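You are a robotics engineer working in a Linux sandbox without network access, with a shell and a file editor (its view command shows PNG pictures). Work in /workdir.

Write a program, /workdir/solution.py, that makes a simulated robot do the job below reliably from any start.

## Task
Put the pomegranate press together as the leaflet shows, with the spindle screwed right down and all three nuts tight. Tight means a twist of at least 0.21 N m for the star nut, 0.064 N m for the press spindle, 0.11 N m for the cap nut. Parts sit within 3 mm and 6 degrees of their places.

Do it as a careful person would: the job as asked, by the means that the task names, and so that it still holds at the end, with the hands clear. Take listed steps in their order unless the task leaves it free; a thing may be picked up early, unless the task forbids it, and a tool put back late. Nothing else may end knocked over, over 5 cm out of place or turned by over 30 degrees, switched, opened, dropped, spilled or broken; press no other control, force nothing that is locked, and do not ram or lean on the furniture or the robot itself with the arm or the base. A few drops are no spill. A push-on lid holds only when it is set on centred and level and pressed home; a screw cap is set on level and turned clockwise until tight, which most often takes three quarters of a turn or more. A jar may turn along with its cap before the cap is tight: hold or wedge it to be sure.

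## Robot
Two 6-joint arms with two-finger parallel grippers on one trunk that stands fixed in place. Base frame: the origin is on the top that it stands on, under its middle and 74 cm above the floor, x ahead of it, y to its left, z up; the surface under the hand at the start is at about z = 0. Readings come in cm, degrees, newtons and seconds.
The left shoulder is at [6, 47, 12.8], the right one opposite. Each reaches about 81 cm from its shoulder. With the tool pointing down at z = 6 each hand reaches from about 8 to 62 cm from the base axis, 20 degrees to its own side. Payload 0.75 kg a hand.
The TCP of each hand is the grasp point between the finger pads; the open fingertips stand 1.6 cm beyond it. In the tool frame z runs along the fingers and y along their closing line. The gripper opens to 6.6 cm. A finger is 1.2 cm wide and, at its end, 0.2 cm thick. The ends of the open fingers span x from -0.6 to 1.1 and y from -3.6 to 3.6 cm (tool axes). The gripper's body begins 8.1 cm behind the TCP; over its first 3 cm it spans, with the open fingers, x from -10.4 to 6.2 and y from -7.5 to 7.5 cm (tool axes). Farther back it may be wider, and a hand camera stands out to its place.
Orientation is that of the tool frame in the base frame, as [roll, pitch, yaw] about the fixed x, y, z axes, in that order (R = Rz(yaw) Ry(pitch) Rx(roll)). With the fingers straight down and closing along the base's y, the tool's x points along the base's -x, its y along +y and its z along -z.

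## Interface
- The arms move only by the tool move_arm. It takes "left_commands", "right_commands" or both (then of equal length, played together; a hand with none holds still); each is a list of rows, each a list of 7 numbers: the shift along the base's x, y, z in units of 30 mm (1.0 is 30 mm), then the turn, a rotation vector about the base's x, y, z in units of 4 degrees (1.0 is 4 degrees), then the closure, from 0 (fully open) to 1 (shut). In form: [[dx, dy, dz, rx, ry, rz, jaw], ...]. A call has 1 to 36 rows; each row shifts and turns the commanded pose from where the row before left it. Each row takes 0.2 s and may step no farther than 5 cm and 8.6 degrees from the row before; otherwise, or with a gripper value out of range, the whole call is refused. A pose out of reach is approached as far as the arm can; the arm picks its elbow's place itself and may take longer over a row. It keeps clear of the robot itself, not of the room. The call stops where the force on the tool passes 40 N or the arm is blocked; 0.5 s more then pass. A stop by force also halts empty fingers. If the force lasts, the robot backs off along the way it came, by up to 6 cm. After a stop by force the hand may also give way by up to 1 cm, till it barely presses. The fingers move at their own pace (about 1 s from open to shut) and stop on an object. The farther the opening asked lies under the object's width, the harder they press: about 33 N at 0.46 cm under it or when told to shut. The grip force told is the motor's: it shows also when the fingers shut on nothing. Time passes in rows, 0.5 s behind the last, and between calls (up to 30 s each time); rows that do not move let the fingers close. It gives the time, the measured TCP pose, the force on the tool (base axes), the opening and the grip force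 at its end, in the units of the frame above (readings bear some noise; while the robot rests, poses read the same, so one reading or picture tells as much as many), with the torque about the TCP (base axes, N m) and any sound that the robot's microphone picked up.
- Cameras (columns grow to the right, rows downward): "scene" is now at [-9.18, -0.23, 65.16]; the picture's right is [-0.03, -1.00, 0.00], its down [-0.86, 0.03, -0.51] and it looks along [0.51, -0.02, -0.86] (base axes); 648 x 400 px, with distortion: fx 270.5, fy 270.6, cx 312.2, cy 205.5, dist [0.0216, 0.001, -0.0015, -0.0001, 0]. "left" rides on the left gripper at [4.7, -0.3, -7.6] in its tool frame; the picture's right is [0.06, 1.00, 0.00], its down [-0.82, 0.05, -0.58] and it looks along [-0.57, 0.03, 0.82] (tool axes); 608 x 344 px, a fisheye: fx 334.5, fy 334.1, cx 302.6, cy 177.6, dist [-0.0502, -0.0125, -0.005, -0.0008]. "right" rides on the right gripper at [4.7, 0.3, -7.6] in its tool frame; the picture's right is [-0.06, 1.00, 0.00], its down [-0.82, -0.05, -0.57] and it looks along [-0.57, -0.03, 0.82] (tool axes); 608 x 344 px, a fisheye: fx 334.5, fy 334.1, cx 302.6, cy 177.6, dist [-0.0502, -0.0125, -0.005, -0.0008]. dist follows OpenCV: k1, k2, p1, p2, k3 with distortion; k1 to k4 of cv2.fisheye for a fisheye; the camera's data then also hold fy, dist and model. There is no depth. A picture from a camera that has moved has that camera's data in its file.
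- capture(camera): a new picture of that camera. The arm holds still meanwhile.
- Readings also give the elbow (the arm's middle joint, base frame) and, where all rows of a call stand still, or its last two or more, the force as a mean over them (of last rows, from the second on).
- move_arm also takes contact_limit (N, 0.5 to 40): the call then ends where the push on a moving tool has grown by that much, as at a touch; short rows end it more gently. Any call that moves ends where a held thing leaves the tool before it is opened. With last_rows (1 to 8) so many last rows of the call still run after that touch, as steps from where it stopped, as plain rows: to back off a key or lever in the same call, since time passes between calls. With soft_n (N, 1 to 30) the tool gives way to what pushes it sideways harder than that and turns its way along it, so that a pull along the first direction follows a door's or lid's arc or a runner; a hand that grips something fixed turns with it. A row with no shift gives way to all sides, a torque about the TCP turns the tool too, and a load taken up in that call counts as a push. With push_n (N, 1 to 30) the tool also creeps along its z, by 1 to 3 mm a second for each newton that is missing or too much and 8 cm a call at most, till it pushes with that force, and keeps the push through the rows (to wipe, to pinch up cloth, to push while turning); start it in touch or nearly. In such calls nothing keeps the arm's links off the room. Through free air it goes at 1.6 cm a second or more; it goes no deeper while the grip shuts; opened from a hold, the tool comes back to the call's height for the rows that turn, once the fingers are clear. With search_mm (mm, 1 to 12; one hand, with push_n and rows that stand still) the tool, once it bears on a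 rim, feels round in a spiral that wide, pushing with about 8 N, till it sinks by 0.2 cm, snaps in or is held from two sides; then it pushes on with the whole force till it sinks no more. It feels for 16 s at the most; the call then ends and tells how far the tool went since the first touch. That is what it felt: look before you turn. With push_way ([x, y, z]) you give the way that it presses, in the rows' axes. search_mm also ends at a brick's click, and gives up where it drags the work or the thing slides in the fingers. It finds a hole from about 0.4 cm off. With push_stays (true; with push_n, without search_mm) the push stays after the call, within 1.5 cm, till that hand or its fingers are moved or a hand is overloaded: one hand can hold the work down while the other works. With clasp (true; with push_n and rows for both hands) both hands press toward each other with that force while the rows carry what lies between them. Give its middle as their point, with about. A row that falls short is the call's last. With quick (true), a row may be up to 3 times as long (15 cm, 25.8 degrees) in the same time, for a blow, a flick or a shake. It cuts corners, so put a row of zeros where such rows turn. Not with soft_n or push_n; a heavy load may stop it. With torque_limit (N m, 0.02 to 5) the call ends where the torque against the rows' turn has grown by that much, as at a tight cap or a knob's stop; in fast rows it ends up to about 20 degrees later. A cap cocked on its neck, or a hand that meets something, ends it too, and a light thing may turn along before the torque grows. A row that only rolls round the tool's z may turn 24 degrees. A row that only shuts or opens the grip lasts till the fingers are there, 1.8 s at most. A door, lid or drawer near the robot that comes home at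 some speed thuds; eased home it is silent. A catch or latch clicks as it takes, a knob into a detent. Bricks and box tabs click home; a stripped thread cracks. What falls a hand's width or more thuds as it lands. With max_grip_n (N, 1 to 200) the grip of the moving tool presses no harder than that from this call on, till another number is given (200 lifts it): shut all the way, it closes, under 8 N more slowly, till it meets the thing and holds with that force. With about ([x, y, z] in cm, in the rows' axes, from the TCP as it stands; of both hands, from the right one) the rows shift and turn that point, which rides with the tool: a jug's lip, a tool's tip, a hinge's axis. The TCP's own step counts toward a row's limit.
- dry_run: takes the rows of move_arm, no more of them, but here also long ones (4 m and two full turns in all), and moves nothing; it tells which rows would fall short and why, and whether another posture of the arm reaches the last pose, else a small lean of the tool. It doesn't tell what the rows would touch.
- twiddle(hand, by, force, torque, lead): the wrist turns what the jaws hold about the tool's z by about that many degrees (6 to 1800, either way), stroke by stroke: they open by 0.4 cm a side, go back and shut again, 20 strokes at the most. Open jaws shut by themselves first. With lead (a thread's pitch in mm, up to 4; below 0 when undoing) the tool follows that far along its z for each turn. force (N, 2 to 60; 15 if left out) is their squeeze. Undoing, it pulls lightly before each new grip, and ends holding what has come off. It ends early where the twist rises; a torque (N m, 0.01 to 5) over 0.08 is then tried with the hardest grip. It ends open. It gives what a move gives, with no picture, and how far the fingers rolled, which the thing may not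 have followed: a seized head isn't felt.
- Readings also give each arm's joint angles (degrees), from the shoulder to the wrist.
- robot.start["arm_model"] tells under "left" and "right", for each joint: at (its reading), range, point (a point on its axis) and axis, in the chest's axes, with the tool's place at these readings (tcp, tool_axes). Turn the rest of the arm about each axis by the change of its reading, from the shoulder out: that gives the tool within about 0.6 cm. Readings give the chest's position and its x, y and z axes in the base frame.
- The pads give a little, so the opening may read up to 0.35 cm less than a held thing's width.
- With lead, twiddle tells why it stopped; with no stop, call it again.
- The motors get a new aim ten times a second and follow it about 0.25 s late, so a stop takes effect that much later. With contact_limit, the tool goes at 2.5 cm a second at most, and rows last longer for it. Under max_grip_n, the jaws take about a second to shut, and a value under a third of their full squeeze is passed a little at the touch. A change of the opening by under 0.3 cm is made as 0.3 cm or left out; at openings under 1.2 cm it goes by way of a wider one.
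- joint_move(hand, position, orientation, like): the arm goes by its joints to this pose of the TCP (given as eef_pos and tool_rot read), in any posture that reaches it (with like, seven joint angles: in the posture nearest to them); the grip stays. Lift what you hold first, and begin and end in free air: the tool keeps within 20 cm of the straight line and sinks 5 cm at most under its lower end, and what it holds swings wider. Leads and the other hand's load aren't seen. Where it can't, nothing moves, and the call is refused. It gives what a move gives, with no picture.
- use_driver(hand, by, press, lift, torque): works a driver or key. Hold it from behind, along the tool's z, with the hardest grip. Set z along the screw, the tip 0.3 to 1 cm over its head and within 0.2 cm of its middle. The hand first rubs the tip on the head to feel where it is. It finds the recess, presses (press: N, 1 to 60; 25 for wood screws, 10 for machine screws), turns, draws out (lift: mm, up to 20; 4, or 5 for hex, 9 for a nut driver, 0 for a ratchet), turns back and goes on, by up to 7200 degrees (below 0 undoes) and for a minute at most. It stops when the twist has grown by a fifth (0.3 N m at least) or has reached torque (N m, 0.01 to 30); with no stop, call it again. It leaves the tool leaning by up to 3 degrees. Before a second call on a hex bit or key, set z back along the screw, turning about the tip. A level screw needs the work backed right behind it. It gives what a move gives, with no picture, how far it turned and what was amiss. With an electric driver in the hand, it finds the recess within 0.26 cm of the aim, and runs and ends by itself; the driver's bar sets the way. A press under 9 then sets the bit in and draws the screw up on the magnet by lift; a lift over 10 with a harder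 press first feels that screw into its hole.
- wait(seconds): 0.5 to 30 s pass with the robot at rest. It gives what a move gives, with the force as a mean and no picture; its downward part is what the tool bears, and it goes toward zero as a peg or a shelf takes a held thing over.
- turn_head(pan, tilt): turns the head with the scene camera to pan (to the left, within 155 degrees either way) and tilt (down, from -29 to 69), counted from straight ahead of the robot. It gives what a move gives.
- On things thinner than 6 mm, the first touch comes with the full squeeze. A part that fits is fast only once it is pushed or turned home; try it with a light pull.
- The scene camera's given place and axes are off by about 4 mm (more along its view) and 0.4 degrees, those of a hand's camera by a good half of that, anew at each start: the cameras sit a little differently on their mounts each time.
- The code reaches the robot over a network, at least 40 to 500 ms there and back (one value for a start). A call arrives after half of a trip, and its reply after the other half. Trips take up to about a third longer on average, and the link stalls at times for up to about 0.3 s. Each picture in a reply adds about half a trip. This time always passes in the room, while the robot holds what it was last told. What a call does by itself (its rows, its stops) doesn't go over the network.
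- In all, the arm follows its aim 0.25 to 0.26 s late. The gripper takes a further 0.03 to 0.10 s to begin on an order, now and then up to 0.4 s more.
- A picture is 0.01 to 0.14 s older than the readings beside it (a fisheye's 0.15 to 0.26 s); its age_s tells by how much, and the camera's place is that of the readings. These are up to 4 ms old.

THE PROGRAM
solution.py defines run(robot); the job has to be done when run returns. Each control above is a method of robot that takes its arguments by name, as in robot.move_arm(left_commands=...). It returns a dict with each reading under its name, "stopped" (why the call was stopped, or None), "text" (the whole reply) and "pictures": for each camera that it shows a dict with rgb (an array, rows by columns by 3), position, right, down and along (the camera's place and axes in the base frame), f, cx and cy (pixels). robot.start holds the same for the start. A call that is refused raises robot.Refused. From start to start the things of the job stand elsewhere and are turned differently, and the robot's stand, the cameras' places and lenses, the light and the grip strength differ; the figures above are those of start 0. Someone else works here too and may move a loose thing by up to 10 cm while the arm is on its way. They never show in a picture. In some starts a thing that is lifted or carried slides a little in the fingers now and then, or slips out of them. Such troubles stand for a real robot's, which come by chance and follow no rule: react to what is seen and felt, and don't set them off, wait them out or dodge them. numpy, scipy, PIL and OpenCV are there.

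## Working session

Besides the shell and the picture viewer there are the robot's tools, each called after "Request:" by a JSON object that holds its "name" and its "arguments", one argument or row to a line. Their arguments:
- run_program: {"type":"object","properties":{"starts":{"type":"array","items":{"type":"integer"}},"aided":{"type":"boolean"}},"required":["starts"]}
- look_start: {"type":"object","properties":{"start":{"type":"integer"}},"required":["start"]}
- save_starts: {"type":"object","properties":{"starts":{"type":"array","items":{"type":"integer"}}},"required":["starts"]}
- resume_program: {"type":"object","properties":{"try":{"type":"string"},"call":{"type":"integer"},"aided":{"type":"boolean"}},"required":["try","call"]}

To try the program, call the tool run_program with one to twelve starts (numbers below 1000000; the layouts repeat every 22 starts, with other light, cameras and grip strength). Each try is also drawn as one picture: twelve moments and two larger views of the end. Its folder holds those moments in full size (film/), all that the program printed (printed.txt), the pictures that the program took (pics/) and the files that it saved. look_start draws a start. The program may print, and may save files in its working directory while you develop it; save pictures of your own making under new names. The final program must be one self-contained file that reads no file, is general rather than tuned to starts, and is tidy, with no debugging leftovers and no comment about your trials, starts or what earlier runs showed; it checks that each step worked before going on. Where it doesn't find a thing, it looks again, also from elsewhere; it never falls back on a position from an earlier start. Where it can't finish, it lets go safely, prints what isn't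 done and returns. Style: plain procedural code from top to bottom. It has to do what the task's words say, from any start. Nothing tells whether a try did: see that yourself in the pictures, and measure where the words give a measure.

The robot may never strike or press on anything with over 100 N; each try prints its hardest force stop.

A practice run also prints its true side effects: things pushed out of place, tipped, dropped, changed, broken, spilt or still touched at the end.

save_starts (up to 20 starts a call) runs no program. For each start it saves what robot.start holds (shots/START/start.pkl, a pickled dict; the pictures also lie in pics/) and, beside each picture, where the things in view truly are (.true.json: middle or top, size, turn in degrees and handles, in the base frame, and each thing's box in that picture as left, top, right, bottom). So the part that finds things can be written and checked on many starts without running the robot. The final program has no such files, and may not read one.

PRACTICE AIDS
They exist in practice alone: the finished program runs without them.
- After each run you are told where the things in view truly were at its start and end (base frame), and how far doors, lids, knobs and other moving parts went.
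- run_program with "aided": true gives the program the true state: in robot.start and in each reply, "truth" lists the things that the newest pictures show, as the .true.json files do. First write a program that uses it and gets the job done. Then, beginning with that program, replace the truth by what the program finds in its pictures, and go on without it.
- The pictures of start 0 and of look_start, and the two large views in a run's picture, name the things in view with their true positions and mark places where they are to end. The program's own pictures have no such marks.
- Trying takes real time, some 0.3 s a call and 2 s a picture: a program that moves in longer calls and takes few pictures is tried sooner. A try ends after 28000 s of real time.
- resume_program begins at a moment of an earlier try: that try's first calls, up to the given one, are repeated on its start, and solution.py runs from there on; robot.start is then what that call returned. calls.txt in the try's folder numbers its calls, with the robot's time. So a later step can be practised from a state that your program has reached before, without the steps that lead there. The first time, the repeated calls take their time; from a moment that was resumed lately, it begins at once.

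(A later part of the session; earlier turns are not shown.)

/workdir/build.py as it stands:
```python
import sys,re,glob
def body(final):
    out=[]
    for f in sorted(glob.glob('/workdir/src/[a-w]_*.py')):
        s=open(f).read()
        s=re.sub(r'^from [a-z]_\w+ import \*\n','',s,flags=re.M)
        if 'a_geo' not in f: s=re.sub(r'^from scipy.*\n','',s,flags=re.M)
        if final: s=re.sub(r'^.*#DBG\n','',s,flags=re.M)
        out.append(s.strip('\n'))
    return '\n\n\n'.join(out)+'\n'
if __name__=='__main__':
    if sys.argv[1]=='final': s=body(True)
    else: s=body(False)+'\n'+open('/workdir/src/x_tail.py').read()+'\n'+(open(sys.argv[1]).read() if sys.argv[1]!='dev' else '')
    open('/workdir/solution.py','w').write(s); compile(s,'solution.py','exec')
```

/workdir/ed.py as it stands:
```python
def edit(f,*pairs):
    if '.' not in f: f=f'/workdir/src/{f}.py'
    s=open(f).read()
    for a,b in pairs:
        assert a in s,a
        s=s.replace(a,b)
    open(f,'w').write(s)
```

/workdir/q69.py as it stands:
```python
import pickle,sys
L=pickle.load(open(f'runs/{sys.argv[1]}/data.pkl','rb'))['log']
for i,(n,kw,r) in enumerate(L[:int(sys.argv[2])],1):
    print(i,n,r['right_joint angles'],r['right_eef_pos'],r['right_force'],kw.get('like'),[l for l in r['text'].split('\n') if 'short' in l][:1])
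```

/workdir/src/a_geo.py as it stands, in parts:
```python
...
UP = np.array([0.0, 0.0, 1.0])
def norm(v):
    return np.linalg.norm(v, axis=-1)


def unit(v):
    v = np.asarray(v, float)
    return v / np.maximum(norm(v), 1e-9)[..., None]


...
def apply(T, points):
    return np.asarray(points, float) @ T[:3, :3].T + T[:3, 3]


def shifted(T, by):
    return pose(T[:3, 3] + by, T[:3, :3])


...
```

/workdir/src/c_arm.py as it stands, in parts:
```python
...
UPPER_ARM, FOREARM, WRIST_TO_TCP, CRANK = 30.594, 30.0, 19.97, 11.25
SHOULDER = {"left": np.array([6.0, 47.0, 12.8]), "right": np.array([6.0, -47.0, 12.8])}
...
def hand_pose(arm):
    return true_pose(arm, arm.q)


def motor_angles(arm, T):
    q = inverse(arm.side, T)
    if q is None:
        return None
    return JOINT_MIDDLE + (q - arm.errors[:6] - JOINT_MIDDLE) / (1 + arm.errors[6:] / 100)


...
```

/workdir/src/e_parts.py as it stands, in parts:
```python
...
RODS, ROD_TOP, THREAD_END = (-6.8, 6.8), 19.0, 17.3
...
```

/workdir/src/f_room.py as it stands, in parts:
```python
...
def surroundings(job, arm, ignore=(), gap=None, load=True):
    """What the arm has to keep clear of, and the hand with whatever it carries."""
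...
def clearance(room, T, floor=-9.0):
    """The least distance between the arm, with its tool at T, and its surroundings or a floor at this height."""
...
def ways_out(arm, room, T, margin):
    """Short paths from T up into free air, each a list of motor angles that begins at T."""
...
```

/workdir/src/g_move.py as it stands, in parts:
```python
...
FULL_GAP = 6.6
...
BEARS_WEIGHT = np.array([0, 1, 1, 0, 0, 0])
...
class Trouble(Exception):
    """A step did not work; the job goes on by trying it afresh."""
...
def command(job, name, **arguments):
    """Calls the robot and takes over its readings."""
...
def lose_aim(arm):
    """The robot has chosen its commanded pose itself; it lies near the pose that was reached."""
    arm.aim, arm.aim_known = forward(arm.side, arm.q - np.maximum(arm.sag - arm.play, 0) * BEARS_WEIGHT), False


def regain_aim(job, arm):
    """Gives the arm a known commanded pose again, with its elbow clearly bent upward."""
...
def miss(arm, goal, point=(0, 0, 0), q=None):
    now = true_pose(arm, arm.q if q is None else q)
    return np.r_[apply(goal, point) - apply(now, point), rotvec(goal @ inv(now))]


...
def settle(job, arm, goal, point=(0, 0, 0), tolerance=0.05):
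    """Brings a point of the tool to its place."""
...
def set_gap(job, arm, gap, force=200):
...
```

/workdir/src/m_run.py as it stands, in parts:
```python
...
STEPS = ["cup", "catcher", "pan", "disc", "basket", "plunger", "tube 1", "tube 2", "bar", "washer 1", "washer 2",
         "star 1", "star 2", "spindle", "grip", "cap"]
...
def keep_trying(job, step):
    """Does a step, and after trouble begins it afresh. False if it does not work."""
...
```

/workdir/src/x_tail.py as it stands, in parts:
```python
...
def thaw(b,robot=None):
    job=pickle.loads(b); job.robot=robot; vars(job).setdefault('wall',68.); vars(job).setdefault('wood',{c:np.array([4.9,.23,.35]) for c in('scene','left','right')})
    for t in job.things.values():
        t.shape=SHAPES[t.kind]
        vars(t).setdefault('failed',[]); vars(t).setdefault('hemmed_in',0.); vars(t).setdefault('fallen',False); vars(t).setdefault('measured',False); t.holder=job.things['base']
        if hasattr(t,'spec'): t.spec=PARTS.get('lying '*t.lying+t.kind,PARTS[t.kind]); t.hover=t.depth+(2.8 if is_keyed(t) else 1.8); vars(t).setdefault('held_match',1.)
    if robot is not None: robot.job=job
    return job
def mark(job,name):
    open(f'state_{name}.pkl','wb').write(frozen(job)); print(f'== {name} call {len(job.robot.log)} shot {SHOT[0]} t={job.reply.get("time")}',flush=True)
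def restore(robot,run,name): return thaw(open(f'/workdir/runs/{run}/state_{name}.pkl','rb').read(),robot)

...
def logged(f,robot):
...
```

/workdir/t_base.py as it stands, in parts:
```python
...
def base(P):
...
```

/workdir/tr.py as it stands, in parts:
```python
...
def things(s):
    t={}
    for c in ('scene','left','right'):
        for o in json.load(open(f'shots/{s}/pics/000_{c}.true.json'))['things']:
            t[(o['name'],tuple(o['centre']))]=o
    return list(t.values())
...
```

Request:
{"name": "resume_program", "arguments": {
  "try": "059_start1006",
  "call": 57
}}

```text
start 1006: the program ran to its end; ended at 131 s after 0 calls; force stops 0; side effects: press base is still touched; picture: runs/070_start1006/film.png
truly, at the start (base frame, cm): press base middle [32.0, -6.1, 9.5], turned -93.0 degrees; juice cup middle [17.9, -15.3, 2.0], turned 14.0 degrees; seed catcher middle [51.1, -45.8, 1.0], turned -8.0 degrees; juice pan middle [34.2, 13.1, 0.8], turned -179.0 degrees; drain disc middle [10.2, 25.2, 0.6], turned -34.0 degrees; press basket middle [17.4, 14.0, 2.8], turned 107.0 degrees; press plunger middle [34.5, 26.9, 2.9], turned 16.0 degrees; spacer tube middle [48.7, -17.5, 5.3], turned -89.0 degrees; spacer tube middle [48.8, -22.5, 5.3], turned -89.0 degrees; crossbar middle [22.7, -31.4, 0.9], turned 58.0 degrees; washer middle [49.0, -33.3, 1.7], turned -89.0 degrees; washer middle [49.0, -37.9, 1.7], turned -89.0 degrees; hand grip middle [23.5, -44.5, 0.6], turned 177.0 degrees; star nut middle [37.2, -33.6, 0.9], turned -5.0 degrees; star nut middle [36.6, -39.2, 0.9], turned -27.0 degrees; press spindle middle [53.0, -29.8, 1.3], turned -44.0 degrees
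truly, at the end (base frame, cm): press base middle [32.0, -8.2, 9.5], turned -97.0 degrees; juice cup middle [17.9, -15.3, 2.0], turned 14.0 degrees; seed catcher middle [51.1, -45.8, 1.0], turned -8.0 degrees; juice pan middle [34.2, 13.1, 0.8], turned -179.0 degrees; drain disc middle [10.2, 25.2, 0.6], turned -34.0 degrees; press basket middle [17.4, 14.0, 2.8], turned 107.0 degrees; press plunger middle [34.5, 26.9, 2.9], turned 16.0 degrees; spacer tube middle [48.7, -17.5, 5.3], turned -89.0 degrees; spacer tube middle [48.8, -22.5, 5.3], turned -89.0 degrees; crossbar middle [22.7, -31.4, 0.9], turned 58.0 degrees; washer middle [49.0, -33.3, 1.7], turned -89.0 degrees; hand grip middle [23.5, -44.5, 0.6], turned 177.0 degrees; star nut middle [37.2, -33.6, 0.9], turned -5.0 degrees; star nut middle [36.6, -39.2, 0.9], turned -27.0 degrees; press spindle middle [53.0, -29.8, 1.3], turned -44.0 degrees; cap nut middle [36.7, -46.5, 0.9], turned 102.0 degrees
time: 130.8
left_eef_pos: [26.84, 53.97, 27.19]
left_tool_rot: [179.8, 0.5, -161.9]
left_force: [0.7, 0.6, -0.8]
left_ft_torque: [-0.02, -0.01, 0.03]
left_finger_gap: 6.6
left_finger_force: 0.0
left_joint angles: [-18.3, -26.0, 0.0, 106.8, -0.2, 98.8, -0.3]
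left_elbow: [-1.4, 44.49, 42.39]
right_eef_pos: [34.71, -3.41, 10.76]
right_tool_rot: [-145.9, 21.7, -177.6]
right_force: [-0.8, -1.1, -0.6]
right_ft_torque: [-0.03, 0.08, 0.04]
right_finger_gap: 3.2
right_finger_force: 0.0
right_joint angles: [67.9, 70.9, 0.0, 1.3, -39.7, 126.9, 53.1]
right_elbow: [17.41, -18.91, 17.01]
right hand out of reach, approached as far as the arm can: row 1 (row 1: joint 2, 3, 5 at its end (1 is at the shoulder); short by 3.9 cm and 8.0 degrees)
right joints allow a turn about the tool's z of: [0.0, 0.0]
chest position: [-0.0, -0.02, 12.8]
chest axes: [[1.0, 0.0, 0.0], [0.0, 1.0, 0.0], [0.0, 0.0, 1.0]]
head pan, tilt: [0.0, 56.1]
stops so far: 1
None
```

```bash
cd /workdir && python build.py final; cat runs/070_start1006/printed.txt | tail -16
```

```text
left_elbow: [-1.4, 44.49, 42.39]
right_eef_pos: [34.71, -3.41, 10.76]
right_tool_rot: [-145.9, 21.7, -177.6]
right_force: [-0.8, -1.1, -0.6]
right_ft_torque: [-0.03, 0.08, 0.04]
right_finger_gap: 3.2
right_finger_force: 0.0
right_joint angles: [67.9, 70.9, 0.0, 1.3, -39.7, 126.9, 53.1]
right_elbow: [17.41, -18.91, 17.01]
right hand out of reach, approached as far as the arm can: row 1 (row 1: joint 2, 3, 5 at its end (1 is at the shoulder); short by 3.9 cm and 8.0 degrees)
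right joints allow a turn about the tool's z of: [0.0, 0.0]
chest position: [-0.0, -0.02, 12.8]
chest axes: [[1.0, 0.0, 0.0], [0.0, 1.0, 0.0], [0.0, 0.0, 1.0]]
head pan, tilt: [0.0, 56.1]
stops so far: 1
None
```

```bash
cd /workdir && cat > q71.py <<'E'
exec(open('rp.py').read())
S=[];K=[];N=[]
for f in glob.glob('runs/05[578]_start*/state_*.pkl'):
    j=pickle.loads(open(f,'rb').read())
    for a in j.arms.values(): S.append(a.sag);K.append(a.aim_known);N.append(f)
S=np.array(S);K=np.array(K)
for k in (True,False):
    print(k,(K==k).sum());print(np.percentile(S[K==k],[0,1,10,50,90,99,100],axis=0))
for i in np.argsort(-np.abs(S).max(1))[:8]: print(N[i],S[i])
E
python q71.py
```

```text
True 1268
[[-0.38 -0.15 -0.86 -0.5  -0.59 -0.37]
 [-0.19  0.3  -0.27 -0.14 -0.32 -0.25]
 [-0.07  0.46  0.11 -0.05 -0.14 -0.1 ]
 [-0.    0.84  0.38  0.   -0.    0.  ]
 [ 0.06  1.42  0.69  0.07  0.13  0.1 ]
 [ 0.15  1.86  1.09  0.14  0.28  0.24]
 [ 0.25  2.33  2.59  0.23  0.45  0.4 ]]
False 16
[[-0.89 -1.46 -1.4  -1.07 -0.07 -0.3 ]
 [-0.78 -1.17 -1.18 -0.92 -0.07 -0.27]
 [-0.1   0.52  0.06 -0.07 -0.04 -0.07]
 [-0.    1.42  0.32 -0.    0.01 -0.  ]
 [ 0.03  1.81  0.87  0.09  0.09  0.07]
 [ 0.06  1.95  0.98  0.17  0.61  0.18]
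 [ 0.06  1.97  0.99  0.18  0.7   0.2 ]]
runs/058_start438/state_ready.pkl [ 0.01  0.98  2.59 -0.   -0.28  0.16]
runs/055_start502/state_washer 1.pkl [ 0.06  2.33 -0.67 -0.06  0.17  0.15]
runs/058_start438/state_bar.pkl [-0.04  2.17 -0.06  0.15  0.03 -0.05]
runs/058_start435/state_bar.pkl [ 0.07  2.08 -0.25  0.04  0.4  -0.06]
runs/058_start437/state_bar.pkl [-0.04  2.06 -0.37 -0.05  0.33  0.09]
runs/058_start422/state_tube 1.pkl [ 0.13  2.   -0.11 -0.01  0.09  0.15]
runs/055_start413/state_washer 1.pkl [ 0.08  1.99 -0.62 -0.02  0.17  0.1 ]
runs/058_start439/state_cup.pkl [-0.08  1.99 -0.12 -0.04 -0.   -0.11]
```

```bash
cd /workdir && PYTHONPATH=/workdir python - <<'E'
from ed import edit
edit('g_move',
('''    """False if the robot stopped or fell short. An elbow that has swung through straight is bent back."""''','''    """False if the robot stopped or fell short."""'''),
('''            if reply[arm.side + "_joint angles"][3] < CRANK:
                regain_aim(job, arm)
''',''),
("bend = max(32 - arm.q[2], 0)","bend = max(20 - arm.q[2], 0)"),
('''    """Gives the arm a known commanded pose again, with its elbow clearly bent upward."""''','''    """Gives the arm a known commanded pose again, with its elbow clearly bent. Only in free air."""'''),
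('''it lies near the pose that was reached."""
''','''it lies near the pose that was reached."""
    arm.sag = np.clip(arm.sag, -1, 2.5) * BEARS_WEIGHT
'''),
('''def follow(job, arm, path''','''def is_elbow_up(job, arm):
    """An elbow that has swung through straight holds the tool back until the arm is drawn well in."""
    return job.reply[arm.side + "_joint angles"][3] > CRANK


def follow(job, arm, path'''),
('''for q in aims], **options)
''','''for q in aims], **options) and is_elbow_up(job, arm)
'''))
edit('l_move',('''        settle(job, arm, T, tolerance=0.15)
        set_gap(job, arm, 0)
''','''        settle(job, arm, T, tolerance=0.15)
        if norm(miss(arm, T)[:3]) > 1.2:
            raise Trouble("the hand does not get to the base")
        set_gap(job, arm, 0)
'''))
E
cat > e19.py <<'E'
def exp(robot):
    job=restore(robot,'060_start1006','ready'); job.reply=robot.start
    command(job,'wait',seconds=0.5)
    r=job.arms['right']; lose_aim(r); r.jaw=1-r.gap/FULL_GAP
    while not job.things['cup'].done:
        if not keep_trying(job,fit_next_part): break
        mark(job,[n for n in STEPS if job.things[n].done][-1])
def run(robot): logged(exp,robot)
E
python build.py e19.py
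```

```text
(no output)
```

Request:
{"name": "resume_program", "arguments": {
  "try": "059_start1006",
  "call": 43
}}

```text
start 1006: the program ran to its end; ended at 117 s after 2 calls; force stops 0; side effects: none; picture: runs/071_start1006/film.png
truly, at the start (base frame, cm): press base middle [32.0, -6.1, 9.5], turned -93.0 degrees; juice cup middle [17.9, -15.3, 2.0], turned 14.0 degrees; seed catcher middle [51.1, -45.8, 1.0], turned -8.0 degrees; juice pan middle [34.2, 13.1, 0.8], turned -179.0 degrees; drain disc middle [10.2, 25.2, 0.6], turned -34.0 degrees; press basket middle [17.4, 14.0, 2.8], turned 107.0 degrees; press plunger middle [34.5, 26.9, 2.9], turned 16.0 degrees; spacer tube middle [48.7, -17.5, 5.3], turned -89.0 degrees; spacer tube middle [48.8, -22.5, 5.3], turned -89.0 degrees; crossbar middle [22.7, -31.4, 0.9], turned 58.0 degrees; washer middle [49.0, -33.3, 1.7], turned -89.0 degrees; washer middle [49.0, -37.9, 1.7], turned -89.0 degrees; hand grip middle [23.5, -44.5, 0.6], turned 177.0 degrees; star nut middle [37.2, -33.6, 0.9], turned -5.0 degrees; star nut middle [36.6, -39.2, 0.9], turned -27.0 degrees; press spindle middle [53.0, -29.8, 1.3], turned -44.0 degrees
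truly, at the end (base frame, cm): press base middle [32.0, -6.1, 9.5], turned -93.0 degrees; juice cup middle [17.9, -15.3, 2.0], turned 14.0 degrees; seed catcher middle [51.1, -45.8, 1.0], turned -8.0 degrees; juice pan middle [34.2, 13.1, 0.8], turned -179.0 degrees; drain disc middle [10.2, 25.2, 0.6], turned -34.0 degrees; press basket middle [17.4, 14.0, 2.8], turned 107.0 degrees; press plunger middle [34.5, 26.9, 2.9], turned 16.0 degrees; spacer tube middle [48.7, -17.5, 5.3], turned -89.0 degrees; spacer tube middle [48.8, -22.5, 5.3], turned -89.0 degrees; crossbar middle [22.7, -31.4, 0.9], turned 58.0 degrees; washer middle [49.0, -33.3, 1.7], turned -89.0 degrees; washer middle [49.0, -37.9, 1.7], turned -89.0 degrees; hand grip middle [23.5, -44.5, 0.6], turned 177.0 degrees; star nut middle [37.2, -33.6, 0.9], turned -5.0 degrees; star nut middle [36.6, -39.2, 0.9], turned -27.0 degrees; press spindle middle [53.0, -29.8, 1.3], turned -44.0 degrees
[] ['Trouble: no free way to a pose.', 'Trouble: no free way to a pose.', 'Trouble: no free way to a pose.', 'Trouble: no free way to a pose.', 'Trouble: no free way to a pose.', 'Trouble: no free way to a pose.', 'Trouble: no free way to a pose.', 'Trouble: no free way to a pose.']
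```

```bash
cd /workdir && python q69.py 071_start1006 22; cat runs/071_start1006/log.txt
```

```text
1 wait [69.1, 61.5, 0.0, 1.6, -36.6, 114.3, 65.7] [35.85, 0.73, 18.72] [2.4, 5.1, 3.4] None []
2 move_arm [69.1, 61.5, 0.0, 1.6, -36.6, 114.3, 65.7] [35.86, 0.73, 18.7] [1.4, 4.3, 3.4] None []
Trouble: no free way to a pose.
  ? call 2 shot 0 t 116.7 est [ 17.7  -14.74   0.  ] []
Trouble: no free way to a pose.
  ? call 2 shot 0 t 116.7 est [ 17.7  -14.74   0.  ] []
Trouble: no free way to a pose.
  ? call 2 shot 0 t 116.7 est [ 17.7  -14.74   0.  ] []
Trouble: no free way to a pose.
  ? call 2 shot 0 t 116.7 est [ 17.7  -14.74   0.  ] []
Trouble: no free way to a pose.
  ? call 2 shot 0 t 116.7 est [ 17.7  -14.74   0.  ] []
Trouble: no free way to a pose.
  ? call 2 shot 0 t 116.7 est [ 17.7  -14.74   0.  ] []
Trouble: no free way to a pose.
  ? call 2 shot 0 t 116.7 est [ 17.7  -14.74   0.  ] []
Trouble: no free way to a pose.
  ? call 2 shot 0 t 116.7 est [ 17.7  -14.74   0.  ] []
Trouble: no free way to a pose.
  ? call 2 shot 0 t 116.7 est [ 17.7  -14.74   0.  ] []
Trouble: no free way to a pose.
  ? call 2 shot 0 t 116.7 est [ 17.7  -14.74   0.  ] []
```

```bash
cd /workdir && cat > q70.py <<'E'
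exec(open('rp.py').read())
job=thaw(open('runs/071_start1006/state_t2.pkl','rb').read())
arm=job.arms['right']; base=job.things['base']
room=surroundings(job,arm); T=hand_pose(arm)
print(arm.q, T[:3,3], 'clear',clearance(room,T), apply(base.T,[(r,0,0) for r in RODS]),ROD_TOP,arm.gap,arm.jaw)
for m in (1.8,.9): print([len(w) for w in ways_out(arm,room,T,m)])
inward = unit((SHOULDER[arm.side] - T[:3, 3]) * (1, 1, 0))
for name,d in (('up',UP),('back',-T[:3,2]),('in.5',unit(UP + 0.5 * inward)),('in1.5',unit(UP + 1.5 * inward)),('in',inward)):
    print(name,[(round(clearance(room,shifted(T,d*s)),2), None if motor_angles(arm,shifted(T,d*s)) is None else motor_angles(arm,shifted(T,d*s))[[1,2,4]].round(0).tolist()) for s in (1.5,3,4.5,6,9,12)])
E
python q70.py
```

```text
[ 69.08  51.63  21.5  -34.41 106.06  71.91] [35.55  1.11 18.89] clear 0.8348646571383154 [[ 35.63   0.91  -0.01]
 [ 35.03 -12.68  -0.11]] 19.0 3.2 0.5151515151515151
[]
[]
up [(-9.0, None), (-9.0, None), (-9.0, None), (-9.0, None), (-9.0, None), (-9.0, None)]
back [(-9.0, None), (-9.0, None), (-9.0, None), (-9.0, None), (-9.0, None), (-9.0, None)]
in.5 [(0.74, [49.0, 23.0, 107.0]), (0.59, [48.0, 24.0, 108.0]), (1.93, [46.0, 24.0, 109.0]), (3.27, [45.0, 24.0, 110.0]), (5.96, [44.0, 20.0, 114.0]), (-9.0, None)]
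in1.5 [(0.17, [45.0, 33.0, 103.0]), (0.03, [40.0, 39.0, 101.0]), (1.16, [36.0, 45.0, 100.0]), (2.26, [33.0, 49.0, 99.0]), (4.52, [27.0, 56.0, 99.0]), (5.23, [21.0, 62.0, 99.0])]
in [(-0.06, [43.0, 38.0, 100.0]), (-0.05, [38.0, 47.0, 97.0]), (1.13, [33.0, 55.0, 94.0]), (2.3, [30.0, 61.0, 92.0]), (4.53, [23.0, 72.0, 89.0]), (5.29, [17.0, 81.0, 87.0])]
```

```bash
cd /workdir && grep -n "ways_out\|plan(" src/*.py && PYTHONPATH=/workdir python - <<'E'
from ed import edit
edit('f_room',
('''def ways_out(arm, room, T, margin):
    """Short paths from T up into free air, each a list of motor angles that begins at T."""''',
'''def ways_out(arm, room, T, margin, squeeze=False):
    """Short paths from T up into free air, each a list of motor angles that begins at T.

    They come no closer to anything than T is; with squeeze they may, short of touching."""'''),
("if room_left < min(margin, least - 0.15):","if room_left < min(0 if squeeze else margin, least - 0.15):"),
("def plan(arm, room, goal, margin=1.8):","def plan(arm, room, goal, margin=1.8, squeeze=False):"),
("ways_out(arm, room, hand_pose(arm), margin), ways_out","ways_out(arm, room, hand_pose(arm), margin, squeeze), ways_out"))
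edit('g_move',
('''        margins = (1.8, 0.9) if arm.calibrated else (3.5, 2.5)
        path = plan(arm, room, goal, margins[0]) or plan(arm, room, goal, margins[1])
''','''        wide, narrow = (1.8, 0.9) if arm.calibrated else (3.5, 2.5)
        path = plan(arm, room, goal, wide) or plan(arm, room, goal, narrow) or plan(arm, room, goal, narrow, True)
'''))
E
python build.py e19.py
```

```text
src/f_room.py:122:def ways_out(arm, room, T, margin):
src/f_room.py:152:def plan(arm, room, goal, margin=1.8):
src/f_room.py:156:    outs, ins = ways_out(arm, room, hand_pose(arm), margin), ways_out(arm, room, goal, margin)
src/g_move.py:195:        path = plan(arm, room, goal, margins[0]) or plan(arm, room, goal, margins[1])
src/h_look.py:48:        if looks_down and within_limits(motor_angles(arm, T), 2) and clearance(room, T, 2) > 2 and plan(arm, room, T):
src/k_put.py:131:        if plan(arm, room, raised(T, thing.hover), 0.9):
src/l_move.py:58:    return plan(arm, room, raised(place @ put_grasp(thing, grasp), 4), 1.2) is not None
```

Request:
{"name": "resume_program", "arguments": {
  "try": "059_start1006",
  "call": 43
}}

```text
start 1006: the program ran to its end; ended at 284 s after 75 calls; force stops 0; side effects: none; picture: runs/072_start1006/film.png
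truly, at the start (base frame, cm): press base middle [32.0, -6.1, 9.5], turned -93.0 degrees; juice cup middle [17.9, -15.3, 2.0], turned 14.0 degrees; seed catcher middle [51.1, -45.8, 1.0], turned -8.0 degrees; juice pan middle [34.2, 13.1, 0.8], turned -179.0 degrees; drain disc middle [10.2, 25.2, 0.6], turned -34.0 degrees; press basket middle [17.4, 14.0, 2.8], turned 107.0 degrees; press plunger middle [34.5, 26.9, 2.9], turned 16.0 degrees; spacer tube middle [48.7, -17.5, 5.3], turned -89.0 degrees; spacer tube middle [48.8, -22.5, 5.3], turned -89.0 degrees; crossbar middle [22.7, -31.4, 0.9], turned 58.0 degrees; washer middle [49.0, -33.3, 1.7], turned -89.0 degrees; washer middle [49.0, -37.9, 1.7], turned -89.0 degrees; hand grip middle [23.5, -44.5, 0.6], turned 177.0 degrees; star nut middle [37.2, -33.6, 0.9], turned -5.0 degrees; star nut middle [36.6, -39.2, 0.9], turned -27.0 degrees; press spindle middle [53.0, -29.8, 1.3], turned -44.0 degrees
truly, at the end (base frame, cm): press base middle [29.8, -11.3, 9.5], turned -82.0 degrees; juice cup middle [24.9, -12.1, 3.4], turned -177.0 degrees; juice pan middle [34.2, 13.1, 0.8], turned -179.0 degrees; drain disc middle [10.2, 25.2, 0.6], turned -34.0 degrees; press basket middle [17.4, 14.0, 2.8], turned 107.0 degrees; press plunger middle [34.5, 26.9, 2.9], turned 16.0 degrees; spacer tube middle [48.7, -17.5, 5.3], turned -89.0 degrees; spacer tube middle [48.8, -22.5, 5.3], turned -89.0 degrees; crossbar middle [22.7, -31.4, 0.9], turned 58.0 degrees; washer middle [49.0, -37.9, 1.7], turned -89.0 degrees; hand grip middle [23.5, -44.5, 0.6], turned 177.0 degrees; star nut middle [37.2, -33.6, 0.9], turned -5.0 degrees; star nut middle [36.6, -39.2, 0.9], turned -27.0 degrees; press spindle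 middle [53.0, -29.8, 1.3], turned -44.0 degrees; cap nut middle [36.7, -46.5, 0.9], turned 102.0 degrees; tasting pick middle [40.3, 53.4, 4.3], turned -90.0 degrees
['== cup call 75 shot 9 t=283.5'] ['Trouble: no free way to a pose.', 'Trouble: no free way to a pose.', 'Trouble: no free way to a pose.']
```

```bash
cd /workdir && python q69.py 072_start1006 22; cat runs/072_start1006/log.txt
```

```text
1 wait [69.1, 61.5, 0.0, 1.6, -36.6, 114.3, 65.7] [35.85, 0.73, 18.72] [2.4, 5.1, 3.4] None []
2 move_arm [69.1, 61.5, 0.0, 1.6, -36.6, 114.3, 65.7] [35.86, 0.73, 18.7] [1.4, 4.3, 3.4] None []
3 move_arm [45.4, 64.7, 0.0, 2.0, 37.9, 112.7, -66.3] [37.17, 0.74, 15.72] [2.3, 0.3, 9.1] None []
4 move_arm [45.3, 66.8, 0.0, 2.0, 37.6, 113.0, -66.0] [37.36, 0.61, 13.55] [-1.7, -5.4, -4.8] None []
5 move_arm [42.1, 61.8, 0.0, 2.1, 38.8, 116.3, -66.1] [38.84, -2.2, 18.49] [5.1, 3.7, -0.1] None []
6 joint_move [42.2, 63.1, 0.0, 2.3, 38.8, 116.0, -66.0] [38.88, -1.98, 17.21] [-1.2, -0.8, -3.0] [42.1, 51.61119140135165, 0.0, 20.411909876250046, 38.8, 108.82783043193473, -66.1] []
7 move_arm [39.0, 62.9, 0.0, 2.3, 37.3, 117.7, -61.1] [41.3, -4.58, 17.05] [5.5, 3.3, -1.2] None ['right hand out of reach, approached as far as the arm can: row 3 (row 3: joint 3 at its end (1 is at the shoulder); short by 1.2 cm and 3.0 degrees)']
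8 joint_move [39.0, 62.3, 0.0, 2.7, 37.0, 117.5, -61.2] [41.32, -4.62, 17.43] [5.7, 4.2, 5.5] [39.0, 53.07289976159309, 0.0, 19.884588840441445, 37.3, 110.42890267538941, -61.1] []
9 move_arm [36.1, 61.4, 0.0, 3.1, 35.5, 118.9, -56.9] [43.43, -7.21, 17.82] [1.6, 2.2, -1.4] None ['right hand out of reach, approached as far as the arm can: row 3 (row 3: joint 3 at its end (1 is at the shoulder); short by 1.2 cm and 2.0 degrees)']
10 joint_move [36.1, 61.1, 0.0, 4.6, 35.1, 118.4, -57.3] [43.5, -7.21, 17.43] [-4.1, -2.3, -2.6] [36.1, 52.02015505233864, 0.0, 19.739686643798255, 35.5, 111.85170591744232, -56.9] []
11 move_arm [31.5, 60.7, 0.0, 2.6, 33.5, 121.8, -49.6] [46.16, -11.42, 18.37] [8.4, 6.0, 1.9] None ['right hand out of reach, approached as far as the arm can: row 4 (row 4: joint 3 at its end (1 is at the shoulder); short by 1.1 cm and 2.0 degrees)']
12 joint_move [31.5, 59.3, 0.0, 5.7, 32.7, 120.6, -50.7] [46.26, -11.45, 18.3] [3.6, 2.9, 4.1] [31.5, 50.78963069967905, 0.0, 20.33064961571268, 33.5, 114.088057143791, -49.6] []
13 move_arm [-16.4, 37.4, 0.0, 2.9, 6.2, 126.7, -2.7] [51.39, -58.57, 36.47] [14.3, -4.6, 16.8] None []
14 joint_move [-16.4, 37.3, 0.0, 3.2, 6.1, 126.6, -2.7] [51.4, -58.59, 36.43] [8.2, -2.8, 9.0] [-16.4, 27.937920068260052, 0.0, 19.739686643798255, 6.2, 118.09157550896995, -2.7] []
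15 move_arm [-16.6, 37.1, 0.0, 3.7, 6.2, 126.3, -2.8] [51.38, -58.7, 36.45] [-2.0, 0.6, -4.5] None ['right hand out of reach, approached as far as the arm can: row 2 (row 2: joint 5 at its end (1 is at the shoulder); short by 0.6 cm and 0.0 degrees)']
16 joint_move [-16.6, 36.4, 0.0, 3.9, 6.0, 126.2, -2.9] [51.16, -58.67, 36.95] [2.9, -1.7, 6.6] [-16.6, 27.96728636972268, 0.0, 19.739686643798255, 6.2, 118.06676222753799, -2.8] []
17 move_arm [-16.6, 35.9, 0.0, 5.9, 5.7, 125.2, -3.3] [51.38, -58.81, 36.54] [3.5, -0.2, -0.4] None ['right hand out of reach, approached as far as the arm can: row 2 (row 2: joint 3, 5 at its end (1 is at the shoulder); short by 0.5 cm and 0.0 degrees)']
18 joint_move [-16.6, 36.1, 0.0, 4.2, 5.8, 126.1, -3.2] [51.1, -58.72, 37.02] [4.1, -1.9, 6.6] [-16.6, 27.901123286219622, 0.0, 19.739686643798255, 5.7, 118.10513349020943, -3.3] []
19 move_arm [-16.6, 35.6, 0.0, 4.8, 5.5, 126.3, -3.4] [50.85, -58.73, 37.14] [4.3, -1.4, 1.7] None ['right hand out of reach, approached as far as the arm can: row 2 (row 2: joint 5 at its end (1 is at the shoulder); short by 0.3 cm and 0.0 degrees)']
20 joint_move [-16.6, 35.6, 0.0, 4.1, 5.5, 126.4, -3.4] [50.75, -58.71, 37.44] [3.1, -0.2, 3.3] [-16.6, 27.090293632263037, 0.0, 19.739686643798255, 5.5, 118.61086064628275, -3.4] []
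21 move_arm [-19.4, -25.7, 0.0, 106.3, 0.3, 99.5, -6.6] [26.72, -54.17, 27.36] [1.8, 0.0, 0.1] None []
22 turn_head [-19.4, -25.8, 0.0, 106.3, 0.4, 99.5, -6.7] [26.7, -54.17, 27.35] [1.2, -0.4, 0.9] None []
Trouble: no free way to a pose.
  ? call 5 shot 0 t 131.6 est [ 17.7  -14.74   0.  ] []
Trouble: no free way to a pose.
  ? call 11 shot 0 t 139.3 est [ 17.7  -14.74   0.  ] []
  !! 13 move_arm stopped in row 34 (right hand): the arm was blocked; the commanded pose is now the measured one []
Trouble: no free way to a pose.
  ? call 17 shot 0 t 152.6 est [ 17.7  -14.74   0.  ] []
  survey {'catcher': 0.39, 'disc': 0.63, 'star 1': 0.58, 'star 2': 0.48, 'basket': 0.43, 'cap': 0.48, 'cup': 0.51, 'grip': 0.52, 'plunger': 0.62} []
  dragged -6.8 [-3. -5.  0.] [ 34.95  -5.86 -89.69] [ 32.24 -10.64 -81.61] 0.4 [ 31.98 -10.98 -70.35] -2.9079526666112585
  grasp 3.0
  look 0.4 0.61 [ 0.3  -0.5  -0.02] 0
  look 0.34 0.43 [ 0.01 -0.03  0.06] 0
  look 0.29 0.3 [-0.02 -0.03  0.04] 0
  at grasp [-0.04  0.07 -0.09] [-0.03 -0.02  0.01 -0.53 -0.43 -0.03]
  gap 4.76 10.9
   held 0.35 22 [ 0.01 -0.01 -0.04 -0.05  0.01  0.59]
  line up 0.31 [   0.29   -0.01    0.54   -0.92 -179.78   -0.08]
   held 0.39 22 [ 0.02 -0.   -0.05 -0.15 -0.07 -0.54]
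   down -0.12 0.13 0.1 [ 0.14 -0.11] [-4.8, -4.6, 3.2]
   held 0.38 2 [-0.01 -0.    0.01  0.02  0.05  0.23]
   centred [ 0.03 -0.02 -0.2   0.31 -0.01  0.09] [-0.04 -0.04]
  seated 0.47@-0.05 0.26@0.43 0.22@0.55 [-0.   -0.02] 
== cup call 75 shot 9 t=283.5
```

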